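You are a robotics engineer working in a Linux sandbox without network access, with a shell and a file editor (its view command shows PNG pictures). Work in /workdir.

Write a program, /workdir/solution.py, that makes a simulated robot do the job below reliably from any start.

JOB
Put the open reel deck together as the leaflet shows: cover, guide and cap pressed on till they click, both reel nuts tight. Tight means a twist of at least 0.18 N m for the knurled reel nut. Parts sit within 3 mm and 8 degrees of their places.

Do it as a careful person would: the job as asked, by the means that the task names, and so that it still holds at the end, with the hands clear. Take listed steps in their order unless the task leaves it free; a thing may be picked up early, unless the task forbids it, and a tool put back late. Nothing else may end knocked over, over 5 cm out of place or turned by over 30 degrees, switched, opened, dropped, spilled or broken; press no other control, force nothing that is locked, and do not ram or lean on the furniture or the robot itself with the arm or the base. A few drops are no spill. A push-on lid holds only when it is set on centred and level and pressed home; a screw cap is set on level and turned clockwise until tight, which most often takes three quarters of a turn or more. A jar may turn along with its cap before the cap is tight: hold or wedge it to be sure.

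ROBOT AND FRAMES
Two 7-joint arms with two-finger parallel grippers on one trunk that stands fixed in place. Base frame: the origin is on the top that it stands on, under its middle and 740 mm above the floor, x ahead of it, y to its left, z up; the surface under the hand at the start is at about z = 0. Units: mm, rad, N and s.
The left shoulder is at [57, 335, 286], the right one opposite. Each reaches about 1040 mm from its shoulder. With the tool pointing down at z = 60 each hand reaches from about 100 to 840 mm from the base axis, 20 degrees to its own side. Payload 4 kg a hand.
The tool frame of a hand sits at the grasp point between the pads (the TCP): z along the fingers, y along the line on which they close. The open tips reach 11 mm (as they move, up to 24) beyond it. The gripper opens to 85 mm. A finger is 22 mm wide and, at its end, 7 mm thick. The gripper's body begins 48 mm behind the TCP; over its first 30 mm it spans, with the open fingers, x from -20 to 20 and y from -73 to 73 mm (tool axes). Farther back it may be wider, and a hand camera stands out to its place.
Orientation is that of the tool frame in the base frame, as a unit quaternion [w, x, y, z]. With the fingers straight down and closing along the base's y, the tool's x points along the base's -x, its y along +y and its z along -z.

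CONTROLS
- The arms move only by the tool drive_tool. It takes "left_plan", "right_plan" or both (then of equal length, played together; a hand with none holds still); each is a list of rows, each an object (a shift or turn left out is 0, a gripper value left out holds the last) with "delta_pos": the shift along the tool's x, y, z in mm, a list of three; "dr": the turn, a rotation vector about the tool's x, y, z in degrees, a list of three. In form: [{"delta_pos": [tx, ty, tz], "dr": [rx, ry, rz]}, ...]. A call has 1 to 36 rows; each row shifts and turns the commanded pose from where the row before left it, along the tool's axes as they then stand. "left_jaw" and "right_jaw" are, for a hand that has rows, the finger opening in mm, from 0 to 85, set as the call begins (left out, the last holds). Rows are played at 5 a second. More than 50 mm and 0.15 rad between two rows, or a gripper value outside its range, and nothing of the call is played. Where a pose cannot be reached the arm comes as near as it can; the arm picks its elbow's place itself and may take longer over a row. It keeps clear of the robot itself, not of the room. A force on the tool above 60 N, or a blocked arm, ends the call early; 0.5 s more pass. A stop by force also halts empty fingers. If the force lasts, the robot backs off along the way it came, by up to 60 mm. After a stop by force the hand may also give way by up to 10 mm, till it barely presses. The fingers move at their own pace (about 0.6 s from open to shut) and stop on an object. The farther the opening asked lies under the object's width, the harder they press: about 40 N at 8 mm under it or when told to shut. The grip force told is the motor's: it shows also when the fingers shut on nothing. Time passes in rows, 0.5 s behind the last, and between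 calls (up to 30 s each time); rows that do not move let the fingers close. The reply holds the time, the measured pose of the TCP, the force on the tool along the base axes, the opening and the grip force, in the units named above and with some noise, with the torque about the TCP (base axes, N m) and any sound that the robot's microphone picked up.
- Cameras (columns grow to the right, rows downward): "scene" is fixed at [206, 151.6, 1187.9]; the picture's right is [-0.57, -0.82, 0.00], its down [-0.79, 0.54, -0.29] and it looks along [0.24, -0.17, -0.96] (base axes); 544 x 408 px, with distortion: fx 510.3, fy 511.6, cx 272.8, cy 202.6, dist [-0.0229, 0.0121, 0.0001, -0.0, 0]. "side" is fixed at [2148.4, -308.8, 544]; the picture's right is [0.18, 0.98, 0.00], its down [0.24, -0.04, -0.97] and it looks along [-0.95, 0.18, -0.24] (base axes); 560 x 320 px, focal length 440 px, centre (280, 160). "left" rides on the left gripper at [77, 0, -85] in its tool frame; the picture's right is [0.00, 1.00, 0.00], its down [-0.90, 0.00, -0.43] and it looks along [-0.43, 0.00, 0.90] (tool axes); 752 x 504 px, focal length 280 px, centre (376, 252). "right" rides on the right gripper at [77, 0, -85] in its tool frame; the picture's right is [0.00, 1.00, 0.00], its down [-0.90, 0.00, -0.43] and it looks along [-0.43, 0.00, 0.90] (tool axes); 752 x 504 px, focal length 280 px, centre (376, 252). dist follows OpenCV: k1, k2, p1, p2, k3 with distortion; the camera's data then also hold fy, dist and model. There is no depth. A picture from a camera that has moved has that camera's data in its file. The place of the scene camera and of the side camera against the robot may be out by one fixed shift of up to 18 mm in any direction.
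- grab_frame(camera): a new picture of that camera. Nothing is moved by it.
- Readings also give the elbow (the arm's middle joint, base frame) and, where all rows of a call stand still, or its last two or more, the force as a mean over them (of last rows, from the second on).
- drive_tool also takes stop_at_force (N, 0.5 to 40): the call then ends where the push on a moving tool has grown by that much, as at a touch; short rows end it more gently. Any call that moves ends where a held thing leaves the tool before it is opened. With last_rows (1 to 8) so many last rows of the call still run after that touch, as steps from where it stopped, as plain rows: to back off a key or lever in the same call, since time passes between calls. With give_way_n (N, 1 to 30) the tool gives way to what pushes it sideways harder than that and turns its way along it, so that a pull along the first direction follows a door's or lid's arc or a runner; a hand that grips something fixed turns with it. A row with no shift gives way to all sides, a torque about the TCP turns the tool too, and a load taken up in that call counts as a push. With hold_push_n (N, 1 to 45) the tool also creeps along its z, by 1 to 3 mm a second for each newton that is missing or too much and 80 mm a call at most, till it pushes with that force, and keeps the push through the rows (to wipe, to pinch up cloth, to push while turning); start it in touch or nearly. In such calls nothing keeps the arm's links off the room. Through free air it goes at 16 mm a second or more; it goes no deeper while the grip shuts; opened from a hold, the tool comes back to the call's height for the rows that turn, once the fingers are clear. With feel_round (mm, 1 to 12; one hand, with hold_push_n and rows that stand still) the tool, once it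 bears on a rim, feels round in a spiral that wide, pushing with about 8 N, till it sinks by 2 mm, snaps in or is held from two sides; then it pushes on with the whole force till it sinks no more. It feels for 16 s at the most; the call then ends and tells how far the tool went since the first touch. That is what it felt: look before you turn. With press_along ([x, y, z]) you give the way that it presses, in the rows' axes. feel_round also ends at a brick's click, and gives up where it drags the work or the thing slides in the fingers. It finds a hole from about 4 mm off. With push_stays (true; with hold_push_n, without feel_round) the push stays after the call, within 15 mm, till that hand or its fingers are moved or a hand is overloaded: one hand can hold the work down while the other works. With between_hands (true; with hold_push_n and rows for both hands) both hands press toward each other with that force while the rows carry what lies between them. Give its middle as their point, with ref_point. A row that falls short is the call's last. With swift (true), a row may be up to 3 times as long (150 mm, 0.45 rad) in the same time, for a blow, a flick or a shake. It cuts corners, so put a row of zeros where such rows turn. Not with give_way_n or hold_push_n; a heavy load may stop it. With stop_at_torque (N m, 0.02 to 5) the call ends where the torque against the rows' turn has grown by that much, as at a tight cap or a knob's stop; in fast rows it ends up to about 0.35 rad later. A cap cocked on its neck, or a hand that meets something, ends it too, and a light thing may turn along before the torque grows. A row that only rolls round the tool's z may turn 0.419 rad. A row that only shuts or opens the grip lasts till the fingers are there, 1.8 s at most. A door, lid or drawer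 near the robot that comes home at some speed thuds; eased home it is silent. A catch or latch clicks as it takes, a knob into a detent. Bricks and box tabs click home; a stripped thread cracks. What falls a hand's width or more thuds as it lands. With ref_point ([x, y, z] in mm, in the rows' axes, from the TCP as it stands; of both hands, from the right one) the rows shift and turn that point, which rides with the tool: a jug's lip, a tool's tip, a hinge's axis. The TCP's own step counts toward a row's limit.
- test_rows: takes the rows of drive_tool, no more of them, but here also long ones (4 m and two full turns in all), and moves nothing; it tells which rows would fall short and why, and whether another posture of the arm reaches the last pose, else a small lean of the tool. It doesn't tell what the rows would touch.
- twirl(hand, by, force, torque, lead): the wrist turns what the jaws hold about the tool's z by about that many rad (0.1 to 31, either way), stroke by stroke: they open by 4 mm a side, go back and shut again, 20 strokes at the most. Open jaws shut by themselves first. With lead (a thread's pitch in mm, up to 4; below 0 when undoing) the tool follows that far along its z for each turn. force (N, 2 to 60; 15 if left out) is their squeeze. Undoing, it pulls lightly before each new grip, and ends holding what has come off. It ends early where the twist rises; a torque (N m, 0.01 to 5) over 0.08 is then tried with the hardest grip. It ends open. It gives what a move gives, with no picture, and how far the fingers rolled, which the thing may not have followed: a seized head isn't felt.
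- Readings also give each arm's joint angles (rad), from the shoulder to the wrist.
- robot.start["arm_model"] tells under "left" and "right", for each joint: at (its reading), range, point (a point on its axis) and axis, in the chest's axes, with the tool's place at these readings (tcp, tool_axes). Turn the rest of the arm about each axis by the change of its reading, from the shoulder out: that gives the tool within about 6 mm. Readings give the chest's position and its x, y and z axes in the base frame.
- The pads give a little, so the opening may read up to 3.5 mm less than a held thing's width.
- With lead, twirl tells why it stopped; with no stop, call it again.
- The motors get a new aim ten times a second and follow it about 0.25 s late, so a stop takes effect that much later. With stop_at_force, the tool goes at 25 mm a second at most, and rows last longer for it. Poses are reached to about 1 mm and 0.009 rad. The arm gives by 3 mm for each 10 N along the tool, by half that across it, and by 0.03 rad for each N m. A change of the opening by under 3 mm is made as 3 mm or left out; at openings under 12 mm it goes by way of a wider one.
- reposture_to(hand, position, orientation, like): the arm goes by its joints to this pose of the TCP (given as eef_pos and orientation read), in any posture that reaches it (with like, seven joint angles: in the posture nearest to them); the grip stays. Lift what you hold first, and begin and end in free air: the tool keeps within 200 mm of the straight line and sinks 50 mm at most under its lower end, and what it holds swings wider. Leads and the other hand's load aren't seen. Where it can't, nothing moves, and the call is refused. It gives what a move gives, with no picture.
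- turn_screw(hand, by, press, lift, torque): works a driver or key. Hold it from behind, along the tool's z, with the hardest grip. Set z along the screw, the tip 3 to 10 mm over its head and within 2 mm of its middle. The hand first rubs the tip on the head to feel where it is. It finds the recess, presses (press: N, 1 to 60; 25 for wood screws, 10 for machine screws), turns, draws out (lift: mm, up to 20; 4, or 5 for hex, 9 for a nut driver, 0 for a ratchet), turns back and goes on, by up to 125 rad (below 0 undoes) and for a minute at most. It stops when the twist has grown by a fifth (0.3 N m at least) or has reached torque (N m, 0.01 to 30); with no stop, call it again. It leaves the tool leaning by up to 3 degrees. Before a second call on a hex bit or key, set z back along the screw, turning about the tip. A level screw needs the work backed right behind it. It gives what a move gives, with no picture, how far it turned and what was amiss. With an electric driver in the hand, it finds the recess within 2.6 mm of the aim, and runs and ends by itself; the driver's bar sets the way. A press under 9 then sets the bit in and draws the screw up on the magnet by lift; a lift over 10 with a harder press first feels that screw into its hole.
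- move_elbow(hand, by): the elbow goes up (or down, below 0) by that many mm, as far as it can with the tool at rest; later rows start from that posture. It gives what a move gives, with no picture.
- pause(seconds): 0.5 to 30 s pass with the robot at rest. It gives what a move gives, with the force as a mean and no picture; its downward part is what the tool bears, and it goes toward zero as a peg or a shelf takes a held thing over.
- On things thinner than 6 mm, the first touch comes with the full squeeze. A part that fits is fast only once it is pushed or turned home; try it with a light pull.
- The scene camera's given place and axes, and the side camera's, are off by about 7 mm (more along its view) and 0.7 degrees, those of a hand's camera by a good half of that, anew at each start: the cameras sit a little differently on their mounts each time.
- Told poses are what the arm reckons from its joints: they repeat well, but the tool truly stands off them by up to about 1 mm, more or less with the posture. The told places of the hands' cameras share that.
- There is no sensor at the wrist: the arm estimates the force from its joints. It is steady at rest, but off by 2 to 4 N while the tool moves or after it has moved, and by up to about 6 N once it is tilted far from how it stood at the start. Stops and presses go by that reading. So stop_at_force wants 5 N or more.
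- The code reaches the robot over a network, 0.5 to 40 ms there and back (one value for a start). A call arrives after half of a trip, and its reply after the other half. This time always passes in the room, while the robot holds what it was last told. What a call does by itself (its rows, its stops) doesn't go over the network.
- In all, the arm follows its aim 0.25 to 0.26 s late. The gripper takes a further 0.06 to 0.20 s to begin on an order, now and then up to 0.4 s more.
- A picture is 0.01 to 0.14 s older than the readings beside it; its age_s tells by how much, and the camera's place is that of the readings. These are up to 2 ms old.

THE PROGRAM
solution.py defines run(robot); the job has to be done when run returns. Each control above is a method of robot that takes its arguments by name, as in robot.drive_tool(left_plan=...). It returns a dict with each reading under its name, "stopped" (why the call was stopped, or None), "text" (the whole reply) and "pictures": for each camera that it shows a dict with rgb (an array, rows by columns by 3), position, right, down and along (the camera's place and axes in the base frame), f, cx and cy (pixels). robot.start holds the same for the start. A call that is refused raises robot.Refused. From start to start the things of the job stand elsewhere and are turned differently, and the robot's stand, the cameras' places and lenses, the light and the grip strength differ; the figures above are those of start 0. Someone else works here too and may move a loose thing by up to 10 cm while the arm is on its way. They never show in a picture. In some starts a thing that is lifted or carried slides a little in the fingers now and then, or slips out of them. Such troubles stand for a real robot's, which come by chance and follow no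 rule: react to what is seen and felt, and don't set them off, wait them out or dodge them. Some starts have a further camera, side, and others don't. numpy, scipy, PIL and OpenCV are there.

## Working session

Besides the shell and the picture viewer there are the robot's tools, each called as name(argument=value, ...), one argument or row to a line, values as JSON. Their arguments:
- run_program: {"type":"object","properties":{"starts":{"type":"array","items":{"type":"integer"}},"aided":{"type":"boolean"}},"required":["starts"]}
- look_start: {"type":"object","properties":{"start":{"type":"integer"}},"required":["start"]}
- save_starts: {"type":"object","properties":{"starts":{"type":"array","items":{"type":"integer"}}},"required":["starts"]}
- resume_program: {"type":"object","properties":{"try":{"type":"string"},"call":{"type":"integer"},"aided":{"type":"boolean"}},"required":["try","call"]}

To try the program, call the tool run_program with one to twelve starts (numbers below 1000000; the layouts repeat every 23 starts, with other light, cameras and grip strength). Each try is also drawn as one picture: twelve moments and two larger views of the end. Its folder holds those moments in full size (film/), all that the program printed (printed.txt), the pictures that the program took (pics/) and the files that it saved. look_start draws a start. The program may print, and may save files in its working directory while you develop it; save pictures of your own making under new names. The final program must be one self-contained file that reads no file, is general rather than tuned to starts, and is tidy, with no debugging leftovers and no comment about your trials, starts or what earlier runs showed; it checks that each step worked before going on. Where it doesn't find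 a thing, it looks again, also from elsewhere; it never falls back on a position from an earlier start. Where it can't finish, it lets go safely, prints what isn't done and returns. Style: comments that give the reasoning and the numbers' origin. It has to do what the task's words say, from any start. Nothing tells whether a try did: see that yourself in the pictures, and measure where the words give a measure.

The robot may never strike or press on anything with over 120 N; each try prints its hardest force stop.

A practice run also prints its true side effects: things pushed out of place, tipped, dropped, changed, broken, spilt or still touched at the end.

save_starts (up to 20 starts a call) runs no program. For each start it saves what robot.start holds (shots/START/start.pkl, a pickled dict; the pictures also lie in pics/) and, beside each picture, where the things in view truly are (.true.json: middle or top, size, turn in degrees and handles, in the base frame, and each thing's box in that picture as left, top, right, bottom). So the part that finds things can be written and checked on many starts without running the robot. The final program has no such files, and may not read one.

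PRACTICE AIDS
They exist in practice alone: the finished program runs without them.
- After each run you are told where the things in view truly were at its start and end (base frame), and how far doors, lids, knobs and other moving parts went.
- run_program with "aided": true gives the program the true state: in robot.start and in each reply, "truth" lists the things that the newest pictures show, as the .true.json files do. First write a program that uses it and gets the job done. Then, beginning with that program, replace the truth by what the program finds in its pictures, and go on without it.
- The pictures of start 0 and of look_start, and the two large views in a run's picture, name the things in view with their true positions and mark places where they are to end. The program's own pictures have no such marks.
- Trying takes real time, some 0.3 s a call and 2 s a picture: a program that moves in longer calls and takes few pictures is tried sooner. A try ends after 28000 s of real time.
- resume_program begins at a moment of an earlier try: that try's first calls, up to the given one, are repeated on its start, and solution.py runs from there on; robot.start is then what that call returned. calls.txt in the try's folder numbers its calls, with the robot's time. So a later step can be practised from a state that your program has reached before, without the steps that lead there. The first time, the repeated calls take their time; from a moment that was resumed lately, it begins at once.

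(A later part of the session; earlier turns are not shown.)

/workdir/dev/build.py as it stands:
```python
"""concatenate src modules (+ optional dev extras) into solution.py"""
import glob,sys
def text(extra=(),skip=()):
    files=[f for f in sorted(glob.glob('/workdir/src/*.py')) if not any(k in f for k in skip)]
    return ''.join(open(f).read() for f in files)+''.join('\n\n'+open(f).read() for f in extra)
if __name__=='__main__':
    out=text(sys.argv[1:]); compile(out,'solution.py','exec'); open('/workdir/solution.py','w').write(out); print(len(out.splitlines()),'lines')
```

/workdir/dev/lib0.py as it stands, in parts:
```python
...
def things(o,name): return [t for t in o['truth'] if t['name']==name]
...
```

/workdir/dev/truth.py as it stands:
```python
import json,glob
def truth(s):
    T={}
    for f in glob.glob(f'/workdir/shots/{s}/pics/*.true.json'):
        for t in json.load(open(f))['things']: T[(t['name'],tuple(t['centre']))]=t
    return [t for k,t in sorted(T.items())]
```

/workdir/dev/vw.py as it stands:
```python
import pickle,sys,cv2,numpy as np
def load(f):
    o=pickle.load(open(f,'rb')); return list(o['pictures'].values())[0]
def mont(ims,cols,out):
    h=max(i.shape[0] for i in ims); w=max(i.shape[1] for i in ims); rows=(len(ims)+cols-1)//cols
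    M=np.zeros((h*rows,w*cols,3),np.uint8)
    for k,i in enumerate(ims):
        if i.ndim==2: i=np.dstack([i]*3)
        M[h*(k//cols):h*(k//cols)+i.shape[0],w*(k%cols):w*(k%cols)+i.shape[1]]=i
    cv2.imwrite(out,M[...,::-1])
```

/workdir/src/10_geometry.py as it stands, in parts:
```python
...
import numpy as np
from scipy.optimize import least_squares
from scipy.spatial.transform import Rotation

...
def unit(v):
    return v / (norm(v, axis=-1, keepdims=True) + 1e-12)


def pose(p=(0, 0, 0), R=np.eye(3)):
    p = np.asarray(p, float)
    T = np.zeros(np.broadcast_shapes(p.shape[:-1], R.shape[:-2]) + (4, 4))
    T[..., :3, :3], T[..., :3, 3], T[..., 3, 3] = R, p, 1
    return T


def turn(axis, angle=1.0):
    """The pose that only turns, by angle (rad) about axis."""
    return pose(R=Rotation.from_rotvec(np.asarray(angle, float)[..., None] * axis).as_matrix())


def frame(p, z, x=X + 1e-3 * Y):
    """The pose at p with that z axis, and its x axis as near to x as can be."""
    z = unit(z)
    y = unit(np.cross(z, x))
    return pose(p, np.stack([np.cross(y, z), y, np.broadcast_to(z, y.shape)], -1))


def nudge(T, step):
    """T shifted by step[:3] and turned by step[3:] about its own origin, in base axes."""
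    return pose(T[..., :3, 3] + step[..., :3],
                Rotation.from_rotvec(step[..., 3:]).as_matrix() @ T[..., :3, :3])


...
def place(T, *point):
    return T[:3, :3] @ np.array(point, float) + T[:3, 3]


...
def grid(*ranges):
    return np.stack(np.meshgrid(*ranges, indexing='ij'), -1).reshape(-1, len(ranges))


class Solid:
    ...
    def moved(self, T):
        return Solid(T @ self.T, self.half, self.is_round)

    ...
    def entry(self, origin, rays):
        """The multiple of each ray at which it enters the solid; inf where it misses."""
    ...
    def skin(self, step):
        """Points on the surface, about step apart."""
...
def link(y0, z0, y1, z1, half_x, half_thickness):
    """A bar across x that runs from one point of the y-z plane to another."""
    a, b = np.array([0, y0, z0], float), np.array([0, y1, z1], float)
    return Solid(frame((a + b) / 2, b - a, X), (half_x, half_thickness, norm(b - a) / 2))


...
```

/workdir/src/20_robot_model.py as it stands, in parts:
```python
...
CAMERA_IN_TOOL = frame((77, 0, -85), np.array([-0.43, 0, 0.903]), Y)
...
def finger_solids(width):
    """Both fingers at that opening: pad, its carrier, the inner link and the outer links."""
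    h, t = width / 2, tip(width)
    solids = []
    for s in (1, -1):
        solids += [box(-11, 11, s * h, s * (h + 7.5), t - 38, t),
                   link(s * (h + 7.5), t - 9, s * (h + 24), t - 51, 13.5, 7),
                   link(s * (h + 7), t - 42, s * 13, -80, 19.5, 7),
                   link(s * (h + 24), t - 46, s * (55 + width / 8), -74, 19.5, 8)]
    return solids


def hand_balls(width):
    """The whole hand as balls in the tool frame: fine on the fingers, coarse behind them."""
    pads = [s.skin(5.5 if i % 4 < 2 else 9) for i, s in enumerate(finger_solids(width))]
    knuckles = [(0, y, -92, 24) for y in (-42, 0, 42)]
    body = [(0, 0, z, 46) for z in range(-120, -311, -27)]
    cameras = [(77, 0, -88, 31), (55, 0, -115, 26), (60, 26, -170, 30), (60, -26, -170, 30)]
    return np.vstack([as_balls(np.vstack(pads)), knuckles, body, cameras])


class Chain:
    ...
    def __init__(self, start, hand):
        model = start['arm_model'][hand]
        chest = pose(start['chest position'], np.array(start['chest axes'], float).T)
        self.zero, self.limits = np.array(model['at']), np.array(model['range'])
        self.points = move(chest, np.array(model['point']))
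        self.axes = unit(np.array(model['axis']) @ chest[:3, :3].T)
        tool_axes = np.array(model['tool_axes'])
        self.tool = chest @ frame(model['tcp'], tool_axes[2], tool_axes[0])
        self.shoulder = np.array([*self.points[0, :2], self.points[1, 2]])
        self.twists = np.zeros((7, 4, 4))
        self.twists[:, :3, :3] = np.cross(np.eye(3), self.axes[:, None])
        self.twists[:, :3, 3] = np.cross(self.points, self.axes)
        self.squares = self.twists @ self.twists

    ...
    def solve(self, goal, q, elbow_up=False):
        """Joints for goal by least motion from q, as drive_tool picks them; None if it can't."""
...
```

View /workdir/v/a.png

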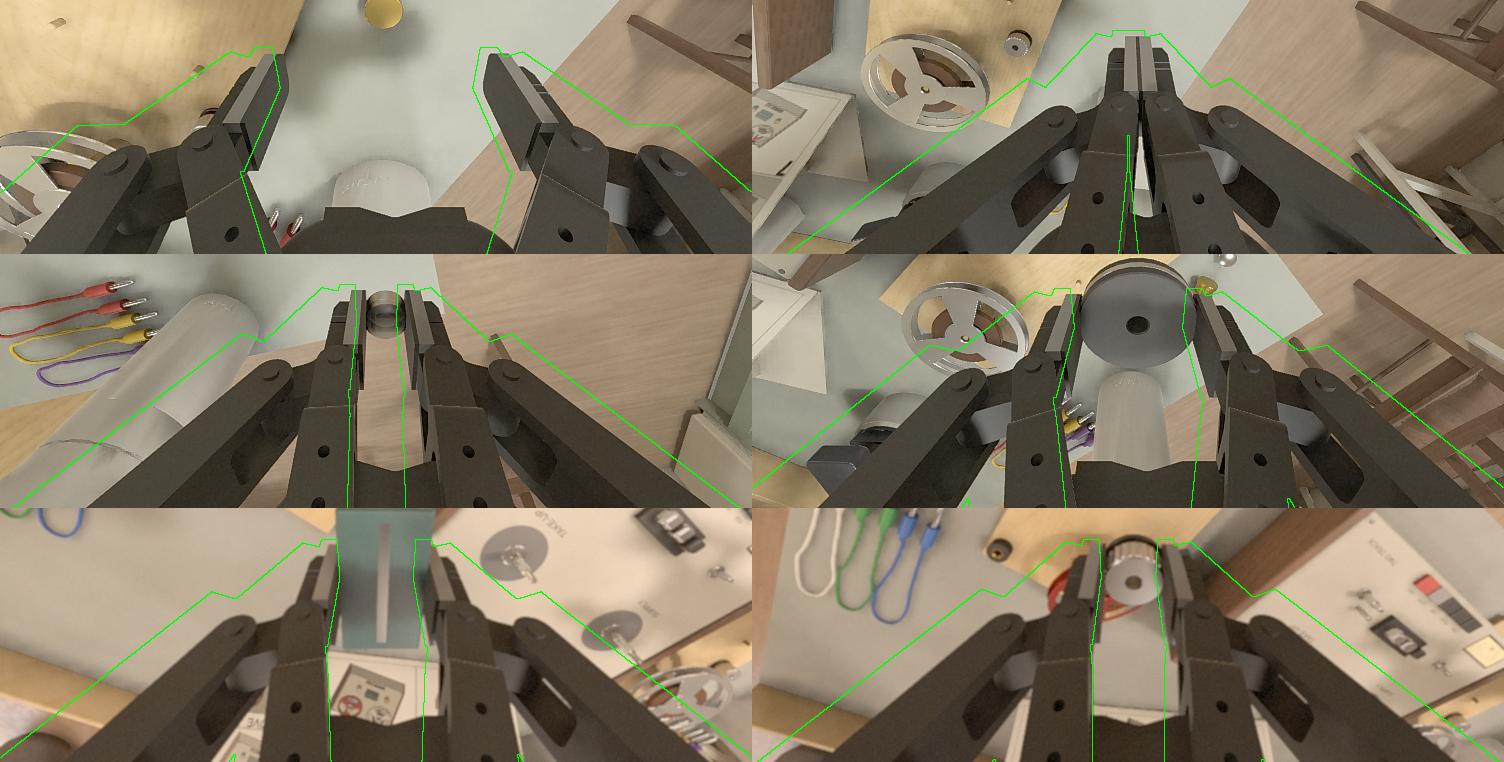

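```bash
cd /workdir && python3 - <<'E'
import re
s=open('src/20_robot_model.py').read()
s=s.replace('''    solids = []
    for s in (1, -1):
        solids += [box(-11''','''    solids = []
    for s in (1, -1):
        solids += [box(-11''').replace("    return solids\n\n\ndef hand_balls","    return solids + [box(-20, 20, -30, 30, -80, -50)]\n\n\ndef hand_balls")
s=s.replace('''"""Both fingers at that opening: pad, its carrier, the inner link and the outer links."""''','''"""Each finger's pad, carrier, inner link and outer links at that opening, and the palm."""''')
s=s.replace("s.skin(5.5 if i % 4 < 2 else 9) for i, s in enumerate(finger_solids(width))","s.skin(6 if s.half[0] < 15 else 13) for s in finger_solids(width)")
open('src/20_robot_model.py','w').write(s)
E
cat > src/30_vision.py <<'E'


# ---------------------------------------------------------------------------
# Vision. Things are found by laying wire models of them on the pictures' edges,
# which light and colour cast hardly change.
# ---------------------------------------------------------------------------

class Wire:
    """Samples along a thing's edges. A row holds a point, the edge's direction there, the
    normals of the two faces that meet in it, and its weight when both faces are in view
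    (low for a crease between like colours; on the outline it weighs 1)."""

    def __init__(self, *pieces):
        self.rows = np.vstack(pieces).astype(np.float32)
        self.points, self.along = self.rows[:, 0:3], self.rows[:, 3:6]

    def thinned(self, count):
        return Wire(self.rows[::max(1, len(self.rows) // count)])

    def weights(self, eye):
        """How much each sample counts from eye, which is given in the thing's own frame."""
        first, second = (eye @ n.T > (self.points * n).sum(1)
                         for n in (self.rows[:, 6:9], self.rows[:, 9:12]))
        return (first ^ second) + self.rows[:, 12] * (first & second)


def wire_rows(points, along, first, second, weight):
    return np.hstack([np.broadcast_to(a, (len(points), np.shape(a)[-1]))
                      for a in (points, along, first, second, [weight])])


def line(a, b, first=Z, second=Z, weight=1.0, step=4.0):
    a, b = np.array(a, float), np.array(b, float)
    n = max(2, round(norm(b - a) / step))
    return wire_rows(a + (np.arange(n)[:, None] + 0.5) / n * (b - a), unit(b - a), first, second, weight)


def ring(radius, z, first=90, second=90, weight=1.0, at=(0, 0), arc=(0, 360), step=3.0):
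    """A circle round the z axis; the faces' normals are given as degrees above the level."""
    n = max(6, round(radius * (arc[1] - arc[0]) * DEG / step))
    a = (arc[0] + (np.arange(n) + 0.5) / n * (arc[1] - arc[0])) * DEG
    out = np.column_stack([np.cos(a), np.sin(a), 0 * a])
    faces = [np.cos(e * DEG) * out + np.sin(e * DEG) * Z for e in (first, second)]
    return wire_rows(radius * out + (*at, z), np.cross(Z, out), *faces, weight)


def flanks(radius, z0, z1):
    """A cylinder's side as 24 upright lines, of which only the two on the outline count."""
    def out(degrees):
        return np.array([np.cos(degrees * DEG), np.sin(degrees * DEG), 0])
    return np.vstack([line(radius * out(a) + z0 * Z, radius * out(a) + z1 * Z,
                           out(a - 7.5), out(a + 7.5), 0) for a in range(0, 360, 15)])


def rectangle(x0, x1, y0, y1, z=0.0, step=4.0, face=None, weight=1.0):
    """A flat mark; or, with face, the edges between that face and the four sides."""
    corners = [(x0, y0, z), (x1, y0, z), (x1, y1, z), (x0, y1, z)]
    return np.vstack([line(corners[i], corners[(i + 1) % 4], Z if face is None else face,
                           Z if face is None else side, weight, step)
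                      for i, side in enumerate((-Y, X, Y, -X))])


def block(x0, x1, y0, y1, z0, z1, step=4.0, weight=0.0):
    """All twelve edges of a box."""
    uprights = [line((x, y, z0), (x, y, z1), sx * X, sy * Y, weight, step)
                for x, sx in ((x0, -1), (x1, 1)) for y, sy in ((y0, -1), (y1, 1))]
    return np.vstack([rectangle(x0, x1, y0, y1, z1, step, Z, weight),
                      rectangle(x0, x1, y0, y1, z0, step, -Z, weight), *uprights])


class View:
    """One picture, with its camera and what is worked out from it."""

    COARSE = 4      # the map of what hides what has a quarter of the picture's resolution

    def __init__(self, picture, lens=None, own=()):
        self.K = np.array([[picture['f'], 0, picture['cx']],
                           [0, picture.get('fy', picture['f']), picture['cy']], [0, 0, 1]])
        self.rgb = np.ascontiguousarray(picture['rgb'])
        if 'dist' in picture:
            self.rgb = cv2.undistort(self.rgb, self.K, np.asarray(picture['dist'], float))
        self.told = frame(picture['position'], picture['along'], picture['right'])
        self.lens, self.own = lens or Lens(), own
        self.fields, self.hidden_from = {}, None
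        self.shade([])

    @property
    def T(self):
        return self.told @ self.lens.mount

    def shade(self, solids):
        """Note for each pixel the depth from which these solids, or the own hand, hide things."""
        rows, columns = (np.arange(0, n + self.COARSE, self.COARSE) for n in self.rgb.shape[:2])
        pixels = grid(rows, columns, [1])[:, [1, 0, 2]]
        rays = pixels @ inv(self.K).T @ self.T[:3, :3].T
        depth = np.full(len(rays), 1e4)
        for solid in [*solids, *(s.moved(self.told @ inv(CAMERA_IN_TOOL)) for s in self.own)]:
            depth = np.minimum(depth, solid.entry(self.T[:3, 3], rays) + 3)
        depth = depth.reshape(len(rows), len(columns)).astype(np.float32)
        depth[[0, -2, -1]] = depth[:, [0, -2, -1]] = 0
        self.hidden_from = cv2.erode(depth, np.ones((3, 3)))

    def gradients(self):
        """Colour gradients along x and y as shares of the brightness around, and their noise."""
        image = cv2.GaussianBlur(self.rgb.astype(np.float32), (0, 0), 0.7)
        level = cv2.GaussianBlur(image.mean(2), (0, 0), 6)[..., None] + 30
        gx, gy = (cv2.Scharr(image, -1, dx, 1 - dx) / (32 * level) for dx in (1, 0))
        return gx, gy, max(0.008, 2.5 * np.median(np.hypot(gx, gy)[::5, ::5].max(2)))

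    def field(self, blur):
        """Thin edges as doubled-angle directions, spread over blur pixels; 1 on an edge."""
        if blur not in self.fields:
            gx, gy, noise = self.gradients()
            edges = cv2.Canny(*(np.int16(g * 1e4) for g in (gx, gy)), noise * 1e4, noise * 1.5e4,
                              L2gradient=True) > 0
            along = np.dstack([(gy * gy - gx * gx).sum(2), -2 * (gx * gy).sum(2)])
            along *= (edges / (norm(along, axis=2) + 3 * noise ** 2))[..., None]
            spread = cv2.GaussianBlur(along, (0, 0), blur) * blur * 2.5
            self.fields[blur] = (spread / np.maximum(1, norm(spread, axis=2))[..., None]).astype(np.float16)
        return self.fields[blur].astype(np.float32)

    def project(self, T, points):
        """Pixels and depths of points that are given in the frames T."""
        M = (self.K @ (inv(self.T) @ T)[..., :3, :]).astype(np.float32 if T.ndim > 2 else float)
        seen = points @ np.swapaxes(M[..., :3], -1, -2) + M[..., None, :, 3]
        return seen[..., :2] / np.maximum(seen[..., 2:], 1), seen[..., 2]

    @staticmethod
    def sample(image, pixels):
        flat = np.clip(pixels, -9, 9999).reshape(-1, pixels.shape[-2], 2).astype(np.float32)
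        return cv2.remap(image, flat, None, cv2.INTER_LINEAR).reshape(pixels.shape[:-1] + image.shape[2:])

    def shows(self, pixels, depth):
        return (depth > 20) & (depth < self.sample(self.hidden_from, pixels / self.COARSE))

    def outline(self, wire, T):
        """The wire's samples as pixels, their directions in the picture, and their weights."""
        pixels, depth = self.project(T, wire.points)
        along = unit(self.project(T, wire.points + wire.along)[0] - pixels)
        eye = ((self.T[:3, 3] - T[..., :3, 3])[..., None] * T[..., :3, :3]).sum(-2)
        return pixels, along, wire.weights(eye.astype(np.float32)) * self.shows(pixels, depth)

    def pair_up(self, wire, T, reach, gradients):
        """For each sample in view, the picture's edge within reach pixels across it."""
        pixels, along, weight = self.outline(wire, T)
        keep = weight > 0
        if not keep.any():
            return np.zeros((0, 3)), np.zeros((0, 2)), np.zeros((0, 2)), np.zeros(0)
        pixels, along, weight = pixels[keep], along[keep], weight[keep]
        across = along[:, ::-1] * (1, -1)
        offsets = np.arange(-reach - 0.5, reach + 0.6, 0.5)
        probes = pixels[:, None] + offsets[:, None] * across[:, None]
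        gx, gy = (self.sample(g, probes) for g in gradients[:2])
        rise, slant = (norm(gx * d[:, :1, None] + gy * d[:, 1:, None], axis=2) for d in (across, along))
        before, here, after = rise[:, :-2], rise[:, 1:-1], rise[:, 2:]
        is_edge = (here >= before) & (here > after) & (here > 1.5 * gradients[2]) & (here > 1.7 * slant[:, 1:-1])
        merit = is_edge * np.sqrt(here) * np.exp(-(offsets[1:-1] / reach) ** 2)
        best = np.arange(len(merit)), merit.argmax(1)
        fraction = 0.5 * (before - after)[best] / np.minimum((before - 2 * here + after)[best], -1e-9)
        found = pixels + (offsets[1:-1][best[1]] + 0.5 * np.clip(fraction, -1, 1))[:, None] * across
        return wire.points[keep], found, across, weight * np.where(is_edge[best], 1, -1)


class Lens:
    """What is learnt about one camera: how it sits on its mount, and its colour cast."""

    def __init__(self):
        self.mount, self.gains = np.eye(4), np.ones(3)


def match(wire, poses, views, blur):
    """For each pose, the share of the wire's visible samples that lie on like-directed edges.
    A quarter of a view's worth of misses is added, so that a glimpse doesn't score high."""
    hits, seen = np.zeros((2, len(poses)))
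    for view in views:
        field = view.field(blur)
        for i in range(0, len(poses), 2000):
            pixels, along, weight = view.outline(wire, poses[i:i + 2000])
            edge, x, y = view.sample(field, pixels), along[..., 0], along[..., 1]
            hits[i:i + 2000] += (weight * (edge[..., 0] * (x * x - y * y) + edge[..., 1] * 2 * x * y)).sum(1)
            seen[i:i + 2000] += weight.sum(1)
    return hits / (seen + 0.25 * wire.weights(np.array([200, 0, 400], np.float32)).sum())


def peaks(poses, scores, apart, count):
    """The best poses that stand at least apart mm from each other."""
    scores, best = scores.copy(), []
    while len(best) < count and scores.max() > -np.inf:
        best.append(poses[scores.argmax()])
        scores[norm(poses[:, :3, 3] - best[-1][:3, 3], axis=1) < apart] = -np.inf
    return best


def climb(score, starts, spread, rounds=6, tries=60):
    """Improve each start by random steps (six spreads: mm and rad) that shrink round by round."""
    random, best = np.random.default_rng(0), np.array(starts)
    for k in range(rounds):
        steps = random.normal(size=(len(best), tries, 6)) * spread * 0.7 ** k
        steps[:, 0] = 0
        poses = nudge(best[:, None], steps)
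        scores = score(poses.reshape(-1, 4, 4)).reshape(len(best), tries)
        best = poses[np.arange(len(best)), scores.argmax(1)]
    order = np.argsort(-scores.max(1))
    return best[order], scores.max(1)[order]


def refine(wire, T, views, spread, reaches=(4, 2.5, 1.5), lens=None):
    """Fit the pose to a fraction of a pixel, T with that spread being the belief beforehand;
    with lens, fit that camera's mount as well (the task gives it about 4 mm and 0.4 degrees).
    Returns the pose and the share of the visible samples that end within a pixel of an edge."""
    spread = np.r_[spread, [4, 4, 4, 0.01, 0.01, 0.01] if lens else []] + 1e-6
    x, mount = np.zeros(len(spread)), lens.mount if lens else None
    gradients = [view.gradients() for view in views]

    def misfit(x):
        if lens:
            lens.mount = mount @ nudge(np.eye(4), x[6:])
        now = nudge(T, x[:6])
        return np.concatenate([((view.project(now, points)[0] - found) * across).sum(1)
                               for view, (points, found, across, _) in zip(views, pairs)])

    for reach in reaches:
        pairs = [view.pair_up(wire, nudge(T, x[:6]), reach, g) for view, g in zip(views, gradients)]
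        weight = np.concatenate([p[3] for p in pairs])
        for _ in range(3):
            error = misfit(x)
            J = np.column_stack([(misfit(x + d) - error) / 1e-3 for d in np.diag(spread) * 1e-3])
            trust = np.maximum(weight, 0) / (1 + (3 * error / reach) ** 2) ** 2
            x = x - spread * np.linalg.solve(J.T * trust @ J + np.eye(len(x)), J.T * trust @ error + x / spread)
        error = misfit(x)
    return nudge(T, x[:6]), np.maximum(weight, 0) @ (np.abs(error) < 1) / (np.abs(weight).sum() + 3)
E
cat > src/40_models.py <<'E'


# ---------------------------------------------------------------------------
# The things of the job, as measured on them (mm). The deck's frame has x to the right, y to
# the back and its origin in the middle of the top plate; a part's origin is its centre.
# ---------------------------------------------------------------------------

PLATE = 68.0            # height of the deck's top plate over the table
BOARD = 9.0             # thickness of the two boards
SUPPLY, TAKE_UP, GUIDE_POST, ROLLER_POST, HEADS = (-80, 50), (80, 50), (-85, -56), (78, -64), (0, -53)

DECK_MARKS = [ring(31, 0, at=SUPPLY, step=5), ring(31, 0, at=TAKE_UP, step=5),      # grey discs
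              rectangle(-133.5, -82.5, -112.5, -87.5), rectangle(-136, -80, -115, -85),   # meter
              block(-31.6, 31.6, -66.5, -39.4, 0, 6)]                               # head plate
DECK_FINE = Wire(*DECK_MARKS)
DECK_WIRE = Wire(*(marks[::2] for marks in DECK_MARKS), rectangle(-54, 54, -116, -100.3, 3, 8),
                 *(line((x, -122, 2), (x, 125, 2), step=10) for x in (-165, -152, 152, 165)),
                 *(line((-152, y, 0), (152, y, 0), step=14) for y in (-122, 125)))
DECK_BODY = [box(-165, 165, -126, 129, -PLATE, 0), box(-165, -152, -126, 129, 0, 4),
             box(152, 165, -126, 129, 0, 4)]
DECK_FITTINGS = [box(-58, 58, -120, -96, 0, 12),                # the keys, with room to spare
                 box(-32, 32, -67, -39, 0, 15), rod(67, -50, 3.5, 0, 15)]           # heads, capstan
POSTS = {SUPPLY: rod(*SUPPLY, 4.5, 0, 38), TAKE_UP: rod(*TAKE_UP, 4.5, 0, 38),
         GUIDE_POST: rod(*GUIDE_POST, 4, 0, 14), ROLLER_POST: rod(*ROLLER_POST, 4.5, 0, 22.5)}

# A board's frame lies on the table; its reel sits on a post toward its +y end.
BOARD_WIRE = Wire(block(-95, 95, -155, 155, 0, BOARD, step=10))
BOARD_BODY = box(-95, 95, -155, 155, 0, BOARD)
REEL_STAND = (0, 75, 50)

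# The leaflet leans back on its stand; the arms have to pass over its top edge.
LEAFLET_CORNERS = [(-210, -95, 2), (210, -95, 2), (210, 58, 264), (-210, 58, 264)]
LEAFLET_WIRE = Wire(*(line(LEAFLET_CORNERS[i - 1], LEAFLET_CORNERS[i], Z, -Y, step=20) for i in range(4)))
LEAFLET_BODY = [link(-93, 0, 62, 264, 212, 6), box(-212, 212, -95, 100, 0, 8)]

# The camera pole between the arms, with the lever of its clamp.
POLE = [rod(0, 0, 60, 0, 1200), box(-100, 115, -35, 35, 0, 145)]


def reel_wire():
    """The upper flange with its three windows; spokes point to 90, 210 and 330 degrees."""
    rows = [ring(63.5, 6, 90, 0, step=7), ring(63.5, -6, 0, 0, step=7), ring(4.5, 6)]
    window = np.vstack([ring(54.5, 6, arc=(-11, 71), step=6), ring(20.5, 6, arc=(-2, 62)),
                        *(line(*(place(turn(Z, a * DEG), r, side * half, 6) for r, half in ((19, 9.5), (51, 17))))
                          for a, side in ((-30, 1), (90, -1)))])
    for k in range(3):
        R = turn(Z, k * 120 * DEG)[:3, :3]
        rows.append(np.column_stack([window[:, :12].reshape(-1, 3).dot(R.T).reshape(-1, 12), window[:, 12]]))
    return Wire(*rows)


REEL_WIRE = reel_wire()
E
cat > dev/viz.py <<'E'
import sys; sys.path.insert(0,'/workdir/dev')
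import build,time,pickle,glob,json; exec(build.text(skip=['90_']))
from vw import mont
from truth import truth
np.set_printoptions(precision=2,suppress=True,linewidth=200)
def draw(view,items,k=1,im=None):
    im=cv2.resize(view.rgb,None,fx=k,fy=k,interpolation=cv2.INTER_CUBIC) if im is None else im
    for wire,T,col in items:
        px,al,w=view.outline(wire,T)
        for p,a,ww in zip(px,al,w):
            if ww>0:
                c=(p+0.5)*k-0.5; cv2.line(im,tuple(np.int32((c-a*1.5)*16)),tuple(np.int32((c+a*1.5)*16)),col,1,cv2.LINE_AA,4)
    return im
def yaw(T): return np.degrees(np.arctan2(T[1,0],T[0,0]))
def tpose(t): return pose(t['centre'])@turn(Z,t['yaw']*DEG)
def tget(T,name): return [t for t in T if t['name']==name]
E
cat > dev/t4.py <<'E'
exec(open('/workdir/dev/viz.py').read())
ims=[]
for s in list(range(23))+[23,46,29,52,37,60,38,43,1000,99999]:
    st=pickle.load(open(f'shots/{s}/start.pkl','rb')); v=View(st['pictures']['scene']); t=time.time()
    g=grid(np.arange(200,800,12.),np.arange(-400,400,12.),np.arange(0,360,6.)*DEG)
    P=pose(np.c_[g[:,:2],np.full(len(g),PLATE)],turn(Z,g[:,2])[:,:3,:3])
    w=DECK_WIRE.thinned(60); sc=match(w,P,[v],3)
    top=P[np.argsort(-sc)[:40]]
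    B,S=climb(lambda T:match(DECK_WIRE,T,[v],1.5),top,np.array([5,5,0,0,0,0.04]))
    d=tget(truth(s),'open reel deck')[0]; other=[x for b,x in zip(B,S) if gap(b,B[0])[0]>20 or gap(b,B[0])[1]>0.2]
    print(s,B[0][:2,3]-d['centre'][:2],round((yaw(B[0])-d['yaw']+180)%360-180,1),S[0].round(2),np.round(other[:1],2),round(time.time()-t,1))
    if s<6: ims.append(draw(v,[(DECK_WIRE,B[0],(0,255,0))]))
mont(ims,3,'v/a.png')
E
python3 dev/t4.py
```

```text
Traceback (most recent call last):
  File "/workdir/dev/t4.py", line 9, in <module>
    B,S=climb(lambda T:match(DECK_WIRE,T,[v],1.5),top,np.array([5,5,0,0,0,0.04]))
        ~~~~~^^^^^^^^^^^^^^^^^^^^^^^^^^^^^^^^^^^^^^^^^^^^^^^^^^^^^^^^^^^^^^^^^^^^
  File "<string>", line 450, in climb
  File "<string>", line 43, in nudge
  File "scipy/spatial/transform/_rotation.pyx", line 1280, in scipy.spatial.transform._rotation.Rotation.from_rotvec
ValueError: Expected `rot_vec` to have shape (3,) or (N, 3), got (40, 60, 3)
```

```bash
cd /workdir && python3 - <<'E'
s=open('src/10_geometry.py').read()
s=s.replace("from scipy.optimize import least_squares\n","")
s=s.replace('''    return pose(R=Rotation.from_rotvec(np.asarray(angle, float)[..., None] * axis).as_matrix())
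''','''    vectors = np.asarray(angle, float)[..., None] * axis
    R = Rotation.from_rotvec(vectors.reshape(-1, 3)).as_matrix()
    return pose(R=R.reshape(vectors.shape + (3,)))
''')
s=s.replace('''    return pose(T[..., :3, 3] + step[..., :3],
                Rotation.from_rotvec(step[..., 3:]).as_matrix() @ T[..., :3, :3])
''','''    return pose(T[..., :3, 3] + step[..., :3], turn(step[..., 3:])[..., :3, :3] @ T[..., :3, :3])
''')
open('src/10_geometry.py','w').write(s)
E
python3 dev/t4.py
```

```text
0 [17.67 -7.12] -0.2 0.64 [0.34] 1.9
1 [ 1.71 18.99] -0.1 0.56 [0.3] 1.7
2 [ 8.15 -8.87] 0.5 0.62 [0.36] 1.7
3 [-6.58 -0.55] -0.3 0.64 [0.34] 1.7
4 [ -2.87 -22.54] 1.0 0.69 [0.39] 1.6
5 [ -7.32 -15.37] -0.5 0.66 [0.38] 1.6
6 [ -2.07 -34.97] -0.5 0.65 [0.35] 1.8
7 [ 3.89 -6.29] -0.3 0.68 [0.4] 1.8
8 [7.89 6.06] -0.4 0.69 [0.4] 1.8
9 [ -4.66 -12.37] 0.3 0.62 [0.33] 1.7
10 [ 6.94 -5.84] 0.1 0.71 [0.41] 1.8
11 [-1.06  2.32] -1.2 0.68 [0.42] 1.7
12 [-8.14  1.27] -0.7 0.71 [0.42] 1.7
13 [ 1.24 -1.58] 1.2 0.72 [0.44] 1.7
14 [-3.1  0.9] -0.8 0.55 [0.27] 1.7
15 [-3.8   0.66] -0.1 0.71 [0.45] 1.7
16 [14.56 -1.78] 0.2 0.64 [0.35] 1.7
17 [ 19.8  -15.99] 1.2 0.69 [0.42] 1.8
18 [-4.86 19.58] -0.0 0.65 [0.39] 1.7
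19 [ 1.41 -6.8 ] 0.8 0.68 [0.41] 1.7
20 [-8.27 -4.46] 0.5 0.67 [0.41] 1.7
21 [ 5.8  -2.53] 0.8 0.67 [0.37] 1.7
22 [16.36  1.9 ] 0.2 0.64 [0.34] 1.7
23 [-2.99 22.99] 0.2 0.61 [0.34] 1.7
46 [-1.09 -3.58] 0.4 0.54 [0.27] 1.7
29 [ -7.59 -18.45] -0.7 0.71 [0.41] 1.8
52 [  6.59 -11.11] 0.1 0.68 [0.41] 1.7
37 [-5.85 -5.36] 0.1 0.62 [0.32] 1.6
60 [-4.01  7.09] 0.1 0.64 [0.37] 1.6
38 [3.3 3. ] 0.3 0.62 [0.32] 1.7
43 [-14.58  20.  ] -0.4 0.65 [0.38] 1.7
1000 [7.49 1.52] 0.6 0.71 [0.42] 1.8
99999 [3.22 7.63] 0.6 0.62 [0.35] 1.7
```

View /workdir/v/a.png

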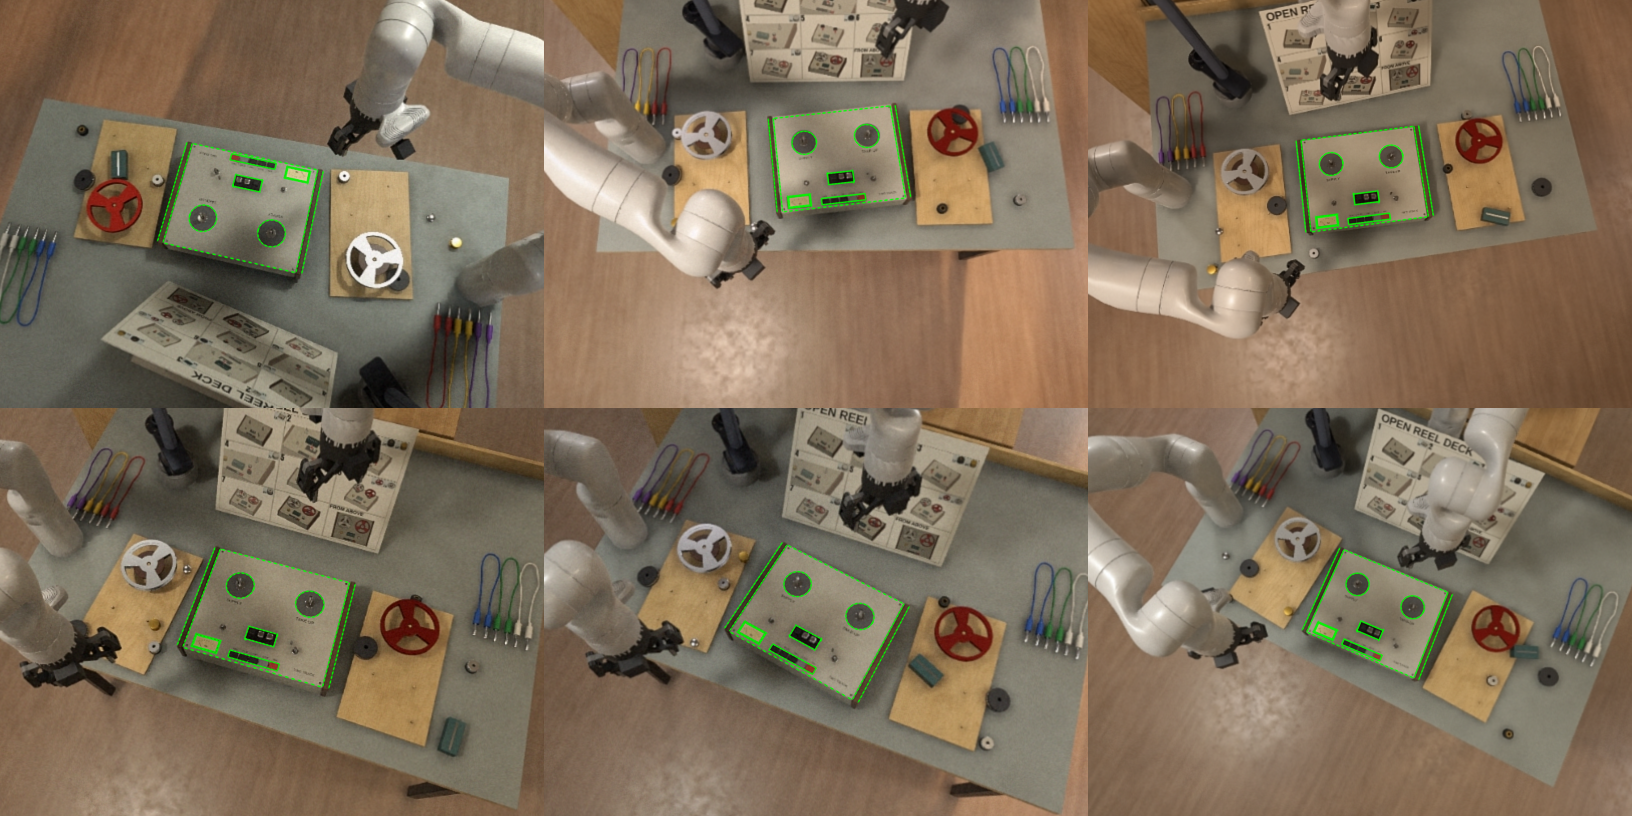

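```bash
cd /workdir && ls runs/006_start11/pics | head -8; cat runs/006_start11/pics/$(ls runs/006_start11/pics | grep json | sed -n 6p); echo; head -c 600 runs/006_start11/calls.txt; df -h /workdir | tail -1; grep -v "^left_\|^right_\|^chest" runs/006_start11/printed.txt | grep "|" | head -5 | cut -c1-600
```

```text
000_left.json
000_left.png
000_right.json
000_right.png
000_scene.json
000_scene.png
000_side.json
000_side.png
{"position": [327.9, -430.7, 165.4], "right": [-0.3512, -0.9363, -0.0006], "down": [-0.8425, 0.3157, 0.4367], "along": [-0.4086, 0.1539, -0.8996], "f": 279.9, "cx": 376.0, "cy": 252.0, "age_s": 0.024}
1 7.6 s reposture_to
2 21.4 s reposture_to
3 23.3 s drive_tool
4 29.4 s drive_tool
5 29.4 s grab_frame
6 30.7 s drive_tool
7 32.0 s drive_tool
8 32.0 s grab_frame
9 33.2 s drive_tool
10 33.2 s grab_frame
11 36.2 s drive_tool
12 37.1 s drive_tool
13 38.1 s drive_tool
14 38.1 s grab_frame
15 39.7 s drive_tool
16 39.7 s grab_frame
17 41.3 s drive_tool
18 41.3 s grab_frame
19 43.8 s drive_tool
20 44.6 s drive_tool
21 48.0 s drive_tool
22 51.2 s drive_tool
23 52.1 s drive_tool
24 53.3 s drive_tool
25 54.6 s drive_tool
26 56.5 s drive_tool
27 58.0 s drive_tool
28 58.1 s grab_frame
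29 59.4 s drive_to/dev/vda        252G  1.9G   80G   3% /
    right p [ 256.  -404.    80.9] F [-0.6, -1.2, 0.9] T [0.17, 0.0, -0.03] w 0.0 g 26.0 t 32.0 | None | ["right joints allow a turn about the tool's z of: [4.712, -2.094]", 'the left forearm leant on something, up to 7 N', 'hardest press of base, trunk or arm so far: 61 N', 'stops so far: 1']
    right p [ 289.4 -425.9   24.3] F [-1.8, 1.4, 4.7] T [-0.05, -0.08, -0.1] w 18.9 g 38.7 t 60.6 | None | ["right joints allow a turn about the tool's z of: [2.443, -3.84]", 'hardest press of base, trunk or arm so far: 61 N', 'stops so far: 3']
    right p [ 341.2 -317.9   30.1] F [-1.0, 0.2, 0.7] T [-0.02, -0.04, -0.09] w 50.7 g 38.5 t 89.7 | None | ["right joints allow a turn about the tool's z of: [4.363, -4.538]", 'hardest press of base, trunk or arm so far: 61 N', 'stops so far: 3']
    left p [593.9 195.2  35.7] F [-0.7, 0.1, 1.4] T [-0.08, -0.13, -0.01] w 35.1 g 38.7 t 131.8 | None | ["left joints allow a turn about the tool's z of: [3.84, -3.665]", 'hardest press of base, trunk or arm so far: 61 N', 'stops so far: 3']
    left p [662.2 370.8  33.1] F [0.9, 0.1, 2.9] T [-0.29, 0.19, -0.14] w 25.5 g 38.3 t 160.2 | None | ["left joints allow a turn about the tool's z of: [3.491, -3.665]", 'hardest press of base, trunk or arm so far: 61 N', 'stops so far: 3']
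```

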